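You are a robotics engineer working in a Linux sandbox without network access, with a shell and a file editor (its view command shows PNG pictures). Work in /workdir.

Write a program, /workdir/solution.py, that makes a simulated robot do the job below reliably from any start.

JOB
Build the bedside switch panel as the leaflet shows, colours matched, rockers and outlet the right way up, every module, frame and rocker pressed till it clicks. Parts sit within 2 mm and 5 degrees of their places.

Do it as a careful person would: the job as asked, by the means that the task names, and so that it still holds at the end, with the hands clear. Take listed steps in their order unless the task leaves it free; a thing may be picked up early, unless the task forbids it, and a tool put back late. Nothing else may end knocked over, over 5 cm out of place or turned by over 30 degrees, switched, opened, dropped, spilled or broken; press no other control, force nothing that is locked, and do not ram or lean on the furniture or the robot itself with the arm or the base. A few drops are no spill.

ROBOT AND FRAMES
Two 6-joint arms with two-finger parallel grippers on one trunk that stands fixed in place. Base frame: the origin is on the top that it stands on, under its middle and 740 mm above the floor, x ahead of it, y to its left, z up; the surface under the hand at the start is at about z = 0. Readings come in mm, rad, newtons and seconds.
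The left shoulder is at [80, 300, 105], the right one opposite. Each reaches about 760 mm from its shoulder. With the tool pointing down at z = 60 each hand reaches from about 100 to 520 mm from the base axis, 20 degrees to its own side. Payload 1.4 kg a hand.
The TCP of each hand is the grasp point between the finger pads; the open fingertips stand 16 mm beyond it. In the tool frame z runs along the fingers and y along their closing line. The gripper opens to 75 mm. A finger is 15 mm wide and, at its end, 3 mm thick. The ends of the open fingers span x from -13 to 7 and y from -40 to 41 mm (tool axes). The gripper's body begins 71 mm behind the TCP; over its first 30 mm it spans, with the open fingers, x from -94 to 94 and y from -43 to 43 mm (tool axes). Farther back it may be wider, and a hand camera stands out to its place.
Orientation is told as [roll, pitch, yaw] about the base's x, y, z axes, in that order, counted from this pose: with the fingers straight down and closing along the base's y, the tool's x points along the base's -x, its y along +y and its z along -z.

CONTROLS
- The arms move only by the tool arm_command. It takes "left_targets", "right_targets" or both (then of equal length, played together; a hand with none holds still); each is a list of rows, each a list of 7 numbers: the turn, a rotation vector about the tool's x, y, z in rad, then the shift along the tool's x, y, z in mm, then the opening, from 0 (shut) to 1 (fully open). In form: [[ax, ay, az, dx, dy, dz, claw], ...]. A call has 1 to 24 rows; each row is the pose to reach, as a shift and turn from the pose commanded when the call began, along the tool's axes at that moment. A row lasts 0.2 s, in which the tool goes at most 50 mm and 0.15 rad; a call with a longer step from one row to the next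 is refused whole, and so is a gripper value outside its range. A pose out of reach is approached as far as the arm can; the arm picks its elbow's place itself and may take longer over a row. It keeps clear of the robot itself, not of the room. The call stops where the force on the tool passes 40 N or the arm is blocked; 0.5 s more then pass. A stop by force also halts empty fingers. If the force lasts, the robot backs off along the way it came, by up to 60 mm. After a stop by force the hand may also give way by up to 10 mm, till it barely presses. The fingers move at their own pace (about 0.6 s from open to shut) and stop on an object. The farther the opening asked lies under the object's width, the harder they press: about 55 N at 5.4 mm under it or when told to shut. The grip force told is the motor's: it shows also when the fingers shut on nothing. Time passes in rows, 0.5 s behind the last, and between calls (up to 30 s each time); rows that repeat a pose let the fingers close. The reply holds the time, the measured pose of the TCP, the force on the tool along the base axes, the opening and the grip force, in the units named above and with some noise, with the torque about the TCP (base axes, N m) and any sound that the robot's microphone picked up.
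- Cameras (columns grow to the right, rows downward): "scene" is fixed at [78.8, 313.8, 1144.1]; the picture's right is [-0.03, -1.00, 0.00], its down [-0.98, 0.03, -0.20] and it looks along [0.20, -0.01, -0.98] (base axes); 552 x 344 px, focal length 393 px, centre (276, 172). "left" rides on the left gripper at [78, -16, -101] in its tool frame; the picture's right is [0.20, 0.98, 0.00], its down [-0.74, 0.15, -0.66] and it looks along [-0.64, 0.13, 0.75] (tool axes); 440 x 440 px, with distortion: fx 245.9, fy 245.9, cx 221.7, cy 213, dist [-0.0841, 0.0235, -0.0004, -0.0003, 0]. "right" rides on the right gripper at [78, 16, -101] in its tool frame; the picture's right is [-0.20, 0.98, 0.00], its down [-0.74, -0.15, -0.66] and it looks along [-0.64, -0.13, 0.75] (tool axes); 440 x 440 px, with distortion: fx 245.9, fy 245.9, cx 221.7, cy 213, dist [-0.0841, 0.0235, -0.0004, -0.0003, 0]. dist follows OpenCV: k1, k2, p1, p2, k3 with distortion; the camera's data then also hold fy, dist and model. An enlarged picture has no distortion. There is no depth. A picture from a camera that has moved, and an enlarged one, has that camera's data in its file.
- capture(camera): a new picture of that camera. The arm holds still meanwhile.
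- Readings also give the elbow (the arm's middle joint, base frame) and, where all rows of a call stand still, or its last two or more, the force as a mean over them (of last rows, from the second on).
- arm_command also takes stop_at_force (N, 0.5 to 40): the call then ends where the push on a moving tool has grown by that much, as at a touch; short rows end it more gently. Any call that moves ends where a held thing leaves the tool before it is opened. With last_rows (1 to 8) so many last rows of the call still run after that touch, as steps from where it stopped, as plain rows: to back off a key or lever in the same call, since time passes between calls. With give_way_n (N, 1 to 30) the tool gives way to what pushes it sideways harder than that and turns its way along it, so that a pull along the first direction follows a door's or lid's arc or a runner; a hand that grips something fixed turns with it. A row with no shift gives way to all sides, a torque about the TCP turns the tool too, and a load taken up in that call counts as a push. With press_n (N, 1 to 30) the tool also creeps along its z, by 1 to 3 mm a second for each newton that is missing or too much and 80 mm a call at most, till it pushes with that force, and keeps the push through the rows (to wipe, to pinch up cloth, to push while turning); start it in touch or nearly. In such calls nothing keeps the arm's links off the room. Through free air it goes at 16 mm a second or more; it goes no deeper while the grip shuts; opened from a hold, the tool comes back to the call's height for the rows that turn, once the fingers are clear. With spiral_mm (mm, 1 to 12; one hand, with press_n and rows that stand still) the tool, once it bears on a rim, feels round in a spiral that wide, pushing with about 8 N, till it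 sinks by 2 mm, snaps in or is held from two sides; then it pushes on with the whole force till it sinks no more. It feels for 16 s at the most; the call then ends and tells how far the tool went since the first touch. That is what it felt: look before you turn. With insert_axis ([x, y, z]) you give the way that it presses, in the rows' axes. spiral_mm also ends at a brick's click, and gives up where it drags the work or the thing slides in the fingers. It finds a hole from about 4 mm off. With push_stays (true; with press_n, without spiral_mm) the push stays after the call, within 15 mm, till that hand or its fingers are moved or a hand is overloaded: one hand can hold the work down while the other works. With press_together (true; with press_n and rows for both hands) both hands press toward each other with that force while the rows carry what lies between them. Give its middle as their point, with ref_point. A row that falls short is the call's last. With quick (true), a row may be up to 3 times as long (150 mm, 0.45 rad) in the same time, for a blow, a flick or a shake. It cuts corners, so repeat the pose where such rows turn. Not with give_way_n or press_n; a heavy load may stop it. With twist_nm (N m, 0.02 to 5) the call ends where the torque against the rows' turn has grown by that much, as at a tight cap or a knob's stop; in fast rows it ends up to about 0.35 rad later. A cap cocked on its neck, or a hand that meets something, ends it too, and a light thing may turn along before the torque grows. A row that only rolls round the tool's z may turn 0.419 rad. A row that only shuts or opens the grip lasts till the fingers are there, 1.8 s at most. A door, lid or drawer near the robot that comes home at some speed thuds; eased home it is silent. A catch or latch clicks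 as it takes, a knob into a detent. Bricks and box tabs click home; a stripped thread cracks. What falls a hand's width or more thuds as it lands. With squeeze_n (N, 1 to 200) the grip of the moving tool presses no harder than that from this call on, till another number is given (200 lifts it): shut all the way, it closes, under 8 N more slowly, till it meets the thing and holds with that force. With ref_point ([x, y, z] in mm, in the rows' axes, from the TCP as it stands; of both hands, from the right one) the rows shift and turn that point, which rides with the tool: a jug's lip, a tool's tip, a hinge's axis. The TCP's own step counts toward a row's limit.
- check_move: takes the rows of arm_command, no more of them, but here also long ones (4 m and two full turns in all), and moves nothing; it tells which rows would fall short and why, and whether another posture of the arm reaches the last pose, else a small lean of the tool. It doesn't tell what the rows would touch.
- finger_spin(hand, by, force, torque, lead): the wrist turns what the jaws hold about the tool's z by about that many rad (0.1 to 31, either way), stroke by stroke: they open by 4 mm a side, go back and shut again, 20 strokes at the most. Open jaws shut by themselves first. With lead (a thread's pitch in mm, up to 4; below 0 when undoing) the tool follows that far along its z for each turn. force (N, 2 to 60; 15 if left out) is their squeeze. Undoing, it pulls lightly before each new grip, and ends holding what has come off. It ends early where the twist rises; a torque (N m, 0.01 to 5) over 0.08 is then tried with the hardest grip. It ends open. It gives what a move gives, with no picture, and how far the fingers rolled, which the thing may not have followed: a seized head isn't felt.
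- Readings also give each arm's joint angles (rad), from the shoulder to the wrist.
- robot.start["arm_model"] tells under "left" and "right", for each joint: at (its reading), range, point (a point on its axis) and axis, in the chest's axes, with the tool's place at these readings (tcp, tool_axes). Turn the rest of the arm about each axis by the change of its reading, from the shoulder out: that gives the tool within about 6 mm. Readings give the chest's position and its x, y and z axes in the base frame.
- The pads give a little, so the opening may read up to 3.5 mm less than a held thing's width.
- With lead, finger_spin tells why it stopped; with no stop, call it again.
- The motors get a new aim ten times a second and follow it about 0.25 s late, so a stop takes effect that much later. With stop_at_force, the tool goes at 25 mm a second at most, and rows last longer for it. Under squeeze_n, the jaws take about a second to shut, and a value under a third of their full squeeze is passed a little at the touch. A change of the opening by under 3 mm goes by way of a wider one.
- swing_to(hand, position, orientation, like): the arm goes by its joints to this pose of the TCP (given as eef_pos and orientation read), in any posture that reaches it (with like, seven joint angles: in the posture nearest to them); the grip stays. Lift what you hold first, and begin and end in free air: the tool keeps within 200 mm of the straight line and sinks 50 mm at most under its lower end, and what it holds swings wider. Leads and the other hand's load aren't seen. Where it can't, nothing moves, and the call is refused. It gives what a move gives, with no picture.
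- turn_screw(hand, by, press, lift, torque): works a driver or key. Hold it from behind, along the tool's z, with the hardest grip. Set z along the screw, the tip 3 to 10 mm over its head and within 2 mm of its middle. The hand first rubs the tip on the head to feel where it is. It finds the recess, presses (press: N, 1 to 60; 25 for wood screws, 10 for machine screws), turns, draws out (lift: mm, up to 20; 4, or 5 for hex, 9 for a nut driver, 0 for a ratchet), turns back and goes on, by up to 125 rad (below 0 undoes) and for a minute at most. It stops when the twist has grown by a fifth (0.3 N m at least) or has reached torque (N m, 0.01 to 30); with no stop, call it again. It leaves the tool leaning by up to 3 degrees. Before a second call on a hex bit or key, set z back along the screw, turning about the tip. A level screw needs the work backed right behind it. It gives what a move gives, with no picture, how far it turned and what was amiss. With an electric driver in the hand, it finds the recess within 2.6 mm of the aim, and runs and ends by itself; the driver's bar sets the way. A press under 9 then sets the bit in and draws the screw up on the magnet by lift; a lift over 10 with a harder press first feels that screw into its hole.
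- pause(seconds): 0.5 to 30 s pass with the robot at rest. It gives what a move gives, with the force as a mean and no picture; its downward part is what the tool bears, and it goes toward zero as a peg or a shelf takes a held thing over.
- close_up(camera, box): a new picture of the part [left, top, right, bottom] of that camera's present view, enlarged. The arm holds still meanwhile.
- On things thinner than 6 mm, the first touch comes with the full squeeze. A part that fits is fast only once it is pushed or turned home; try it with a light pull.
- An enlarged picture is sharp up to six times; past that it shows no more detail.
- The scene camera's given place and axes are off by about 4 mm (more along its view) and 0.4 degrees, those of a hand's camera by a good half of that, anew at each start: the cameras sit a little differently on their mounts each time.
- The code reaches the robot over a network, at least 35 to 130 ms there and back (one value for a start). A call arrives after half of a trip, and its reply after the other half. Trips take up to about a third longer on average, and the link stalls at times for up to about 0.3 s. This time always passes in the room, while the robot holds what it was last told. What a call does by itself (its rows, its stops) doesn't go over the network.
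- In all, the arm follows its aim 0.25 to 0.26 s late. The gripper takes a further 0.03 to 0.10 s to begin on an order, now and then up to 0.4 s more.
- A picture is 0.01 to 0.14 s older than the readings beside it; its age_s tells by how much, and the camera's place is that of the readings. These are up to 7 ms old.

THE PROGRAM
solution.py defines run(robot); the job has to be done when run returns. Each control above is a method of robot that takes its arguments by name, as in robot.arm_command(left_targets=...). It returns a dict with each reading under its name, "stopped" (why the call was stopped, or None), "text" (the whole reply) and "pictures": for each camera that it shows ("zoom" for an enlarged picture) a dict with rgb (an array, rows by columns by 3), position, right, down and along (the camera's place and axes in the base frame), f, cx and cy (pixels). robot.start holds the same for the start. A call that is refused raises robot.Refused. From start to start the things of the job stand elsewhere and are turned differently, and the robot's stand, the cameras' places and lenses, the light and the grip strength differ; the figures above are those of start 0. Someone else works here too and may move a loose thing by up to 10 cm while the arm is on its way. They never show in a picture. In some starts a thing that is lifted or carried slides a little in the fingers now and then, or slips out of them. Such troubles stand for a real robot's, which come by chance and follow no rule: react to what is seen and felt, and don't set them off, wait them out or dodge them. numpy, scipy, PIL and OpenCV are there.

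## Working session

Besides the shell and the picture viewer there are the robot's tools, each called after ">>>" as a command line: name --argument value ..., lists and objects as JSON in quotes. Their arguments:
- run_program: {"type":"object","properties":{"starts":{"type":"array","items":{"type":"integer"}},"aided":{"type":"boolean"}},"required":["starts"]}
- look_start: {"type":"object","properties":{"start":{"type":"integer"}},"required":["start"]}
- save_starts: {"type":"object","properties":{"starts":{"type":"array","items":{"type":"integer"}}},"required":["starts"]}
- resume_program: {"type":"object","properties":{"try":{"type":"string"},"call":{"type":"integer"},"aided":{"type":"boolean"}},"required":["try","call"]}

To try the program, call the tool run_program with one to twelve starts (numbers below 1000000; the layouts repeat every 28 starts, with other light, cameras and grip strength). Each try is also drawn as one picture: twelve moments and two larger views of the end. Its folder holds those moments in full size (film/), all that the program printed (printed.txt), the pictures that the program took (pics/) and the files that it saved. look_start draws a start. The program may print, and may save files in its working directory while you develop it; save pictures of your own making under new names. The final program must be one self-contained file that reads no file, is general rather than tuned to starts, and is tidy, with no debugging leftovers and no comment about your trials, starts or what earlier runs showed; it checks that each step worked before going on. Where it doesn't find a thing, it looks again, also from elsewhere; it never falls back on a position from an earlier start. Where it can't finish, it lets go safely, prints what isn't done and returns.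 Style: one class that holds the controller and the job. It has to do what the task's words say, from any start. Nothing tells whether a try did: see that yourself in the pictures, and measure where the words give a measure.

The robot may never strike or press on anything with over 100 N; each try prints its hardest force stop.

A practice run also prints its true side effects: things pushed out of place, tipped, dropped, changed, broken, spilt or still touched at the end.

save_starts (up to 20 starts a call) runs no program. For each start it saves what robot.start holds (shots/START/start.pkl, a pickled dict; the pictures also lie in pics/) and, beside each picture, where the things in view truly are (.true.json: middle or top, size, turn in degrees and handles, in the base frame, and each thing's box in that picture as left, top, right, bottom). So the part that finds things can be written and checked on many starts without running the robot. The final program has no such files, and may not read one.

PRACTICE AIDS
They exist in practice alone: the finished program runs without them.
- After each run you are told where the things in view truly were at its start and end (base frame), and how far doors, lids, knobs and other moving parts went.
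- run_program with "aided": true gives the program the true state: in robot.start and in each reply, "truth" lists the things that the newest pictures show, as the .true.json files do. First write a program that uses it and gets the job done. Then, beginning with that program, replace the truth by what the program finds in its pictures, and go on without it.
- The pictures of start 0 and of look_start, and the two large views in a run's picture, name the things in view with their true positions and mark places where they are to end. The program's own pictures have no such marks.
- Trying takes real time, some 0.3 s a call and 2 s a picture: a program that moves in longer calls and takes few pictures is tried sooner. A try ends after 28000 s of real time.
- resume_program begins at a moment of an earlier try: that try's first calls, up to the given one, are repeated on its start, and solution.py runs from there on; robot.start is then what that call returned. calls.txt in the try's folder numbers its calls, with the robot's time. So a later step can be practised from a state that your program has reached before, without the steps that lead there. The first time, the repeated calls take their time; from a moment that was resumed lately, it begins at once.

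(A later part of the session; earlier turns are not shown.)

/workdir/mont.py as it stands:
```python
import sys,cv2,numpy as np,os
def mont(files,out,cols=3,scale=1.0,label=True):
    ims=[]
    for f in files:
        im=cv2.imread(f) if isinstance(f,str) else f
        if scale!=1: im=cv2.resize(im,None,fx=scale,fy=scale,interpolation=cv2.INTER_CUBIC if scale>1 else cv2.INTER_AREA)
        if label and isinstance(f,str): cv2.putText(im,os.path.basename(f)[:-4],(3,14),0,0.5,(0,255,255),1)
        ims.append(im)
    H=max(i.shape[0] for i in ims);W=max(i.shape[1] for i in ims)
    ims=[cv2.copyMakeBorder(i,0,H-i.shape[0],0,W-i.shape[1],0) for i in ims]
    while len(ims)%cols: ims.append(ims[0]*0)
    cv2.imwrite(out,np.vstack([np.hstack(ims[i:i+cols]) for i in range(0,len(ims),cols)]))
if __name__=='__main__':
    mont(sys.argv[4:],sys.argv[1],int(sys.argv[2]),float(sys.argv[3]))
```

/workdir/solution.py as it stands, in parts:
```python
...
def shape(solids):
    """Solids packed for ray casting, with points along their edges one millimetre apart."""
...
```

```bash
cd /workdir; python3 - <<'E'
import glob,cv2,numpy as np
from mont import mont
ims=[]
for d in sorted(glob.glob('runs/045_*')):
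    im=cv2.imread(sorted(glob.glob(d+'/film/11_*'))[0]); h,w=im.shape[:2]
    im=cv2.resize(im[int(.3*h):int(.85*h),int(.22*w):int(.72*w)],(420,290),interpolation=cv2.INTER_CUBIC); cv2.putText(im,d[-6:],(3,14),0,.5,(0,255,255),1); ims.append(im)
mont(ims,'v/o.png',4)
E
cmp solution.py old/solution_042.py && echo "final = tested version"; python3 -m py_compile solution.py && echo compiles; grep -c "^class " solution.py; grep -n "open(\|truth\|pickle\|imwrite\|imread" solution.py; cat runs/04[235]_*/printed.txt | sed 's/^[a-z0-9 ]*: //; s/row [0-9]*/row N/' | sort | uniq -c; grep -c "left the tool" runs/04[235]_*/printed.txt | grep -v ":0"
```

```text
final = tested version
compiles
1
      1 Not done: blue rocker, yellow rocker, grey rocker
     35 The panel is built.
      2 left arm: left hand out of reach, approached as far as the arm can
      6 left arm: stopped in row N (left hand): the held thing left the tool; the commanded pose is now the measured one
      1 the box is not where it was
      3 the fingers met something
      3 the fingers missed it
      4 the left hand does not reach there
      3 the spot for it is not free
     10 there is no grasp for it
runs/042_start7001/printed.txt:2
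runs/042_start7027/printed.txt:1
runs/043_start280014/printed.txt:1
runs/045_start280040/printed.txt:1
runs/045_start280049/printed.txt:1
```

View /workdir/v/o.png

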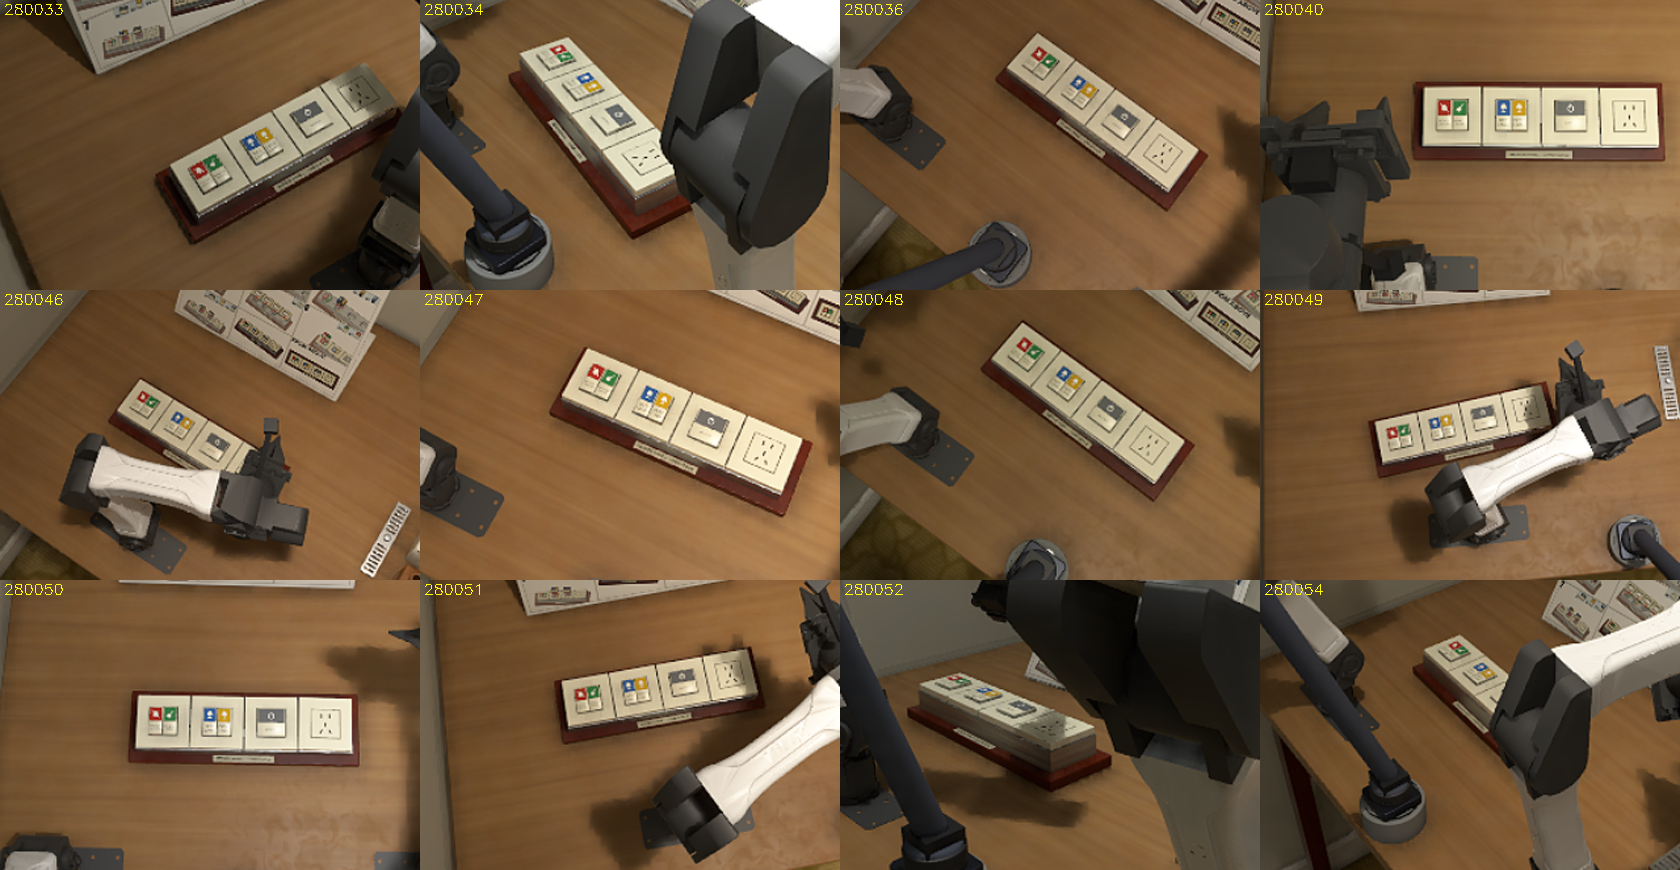

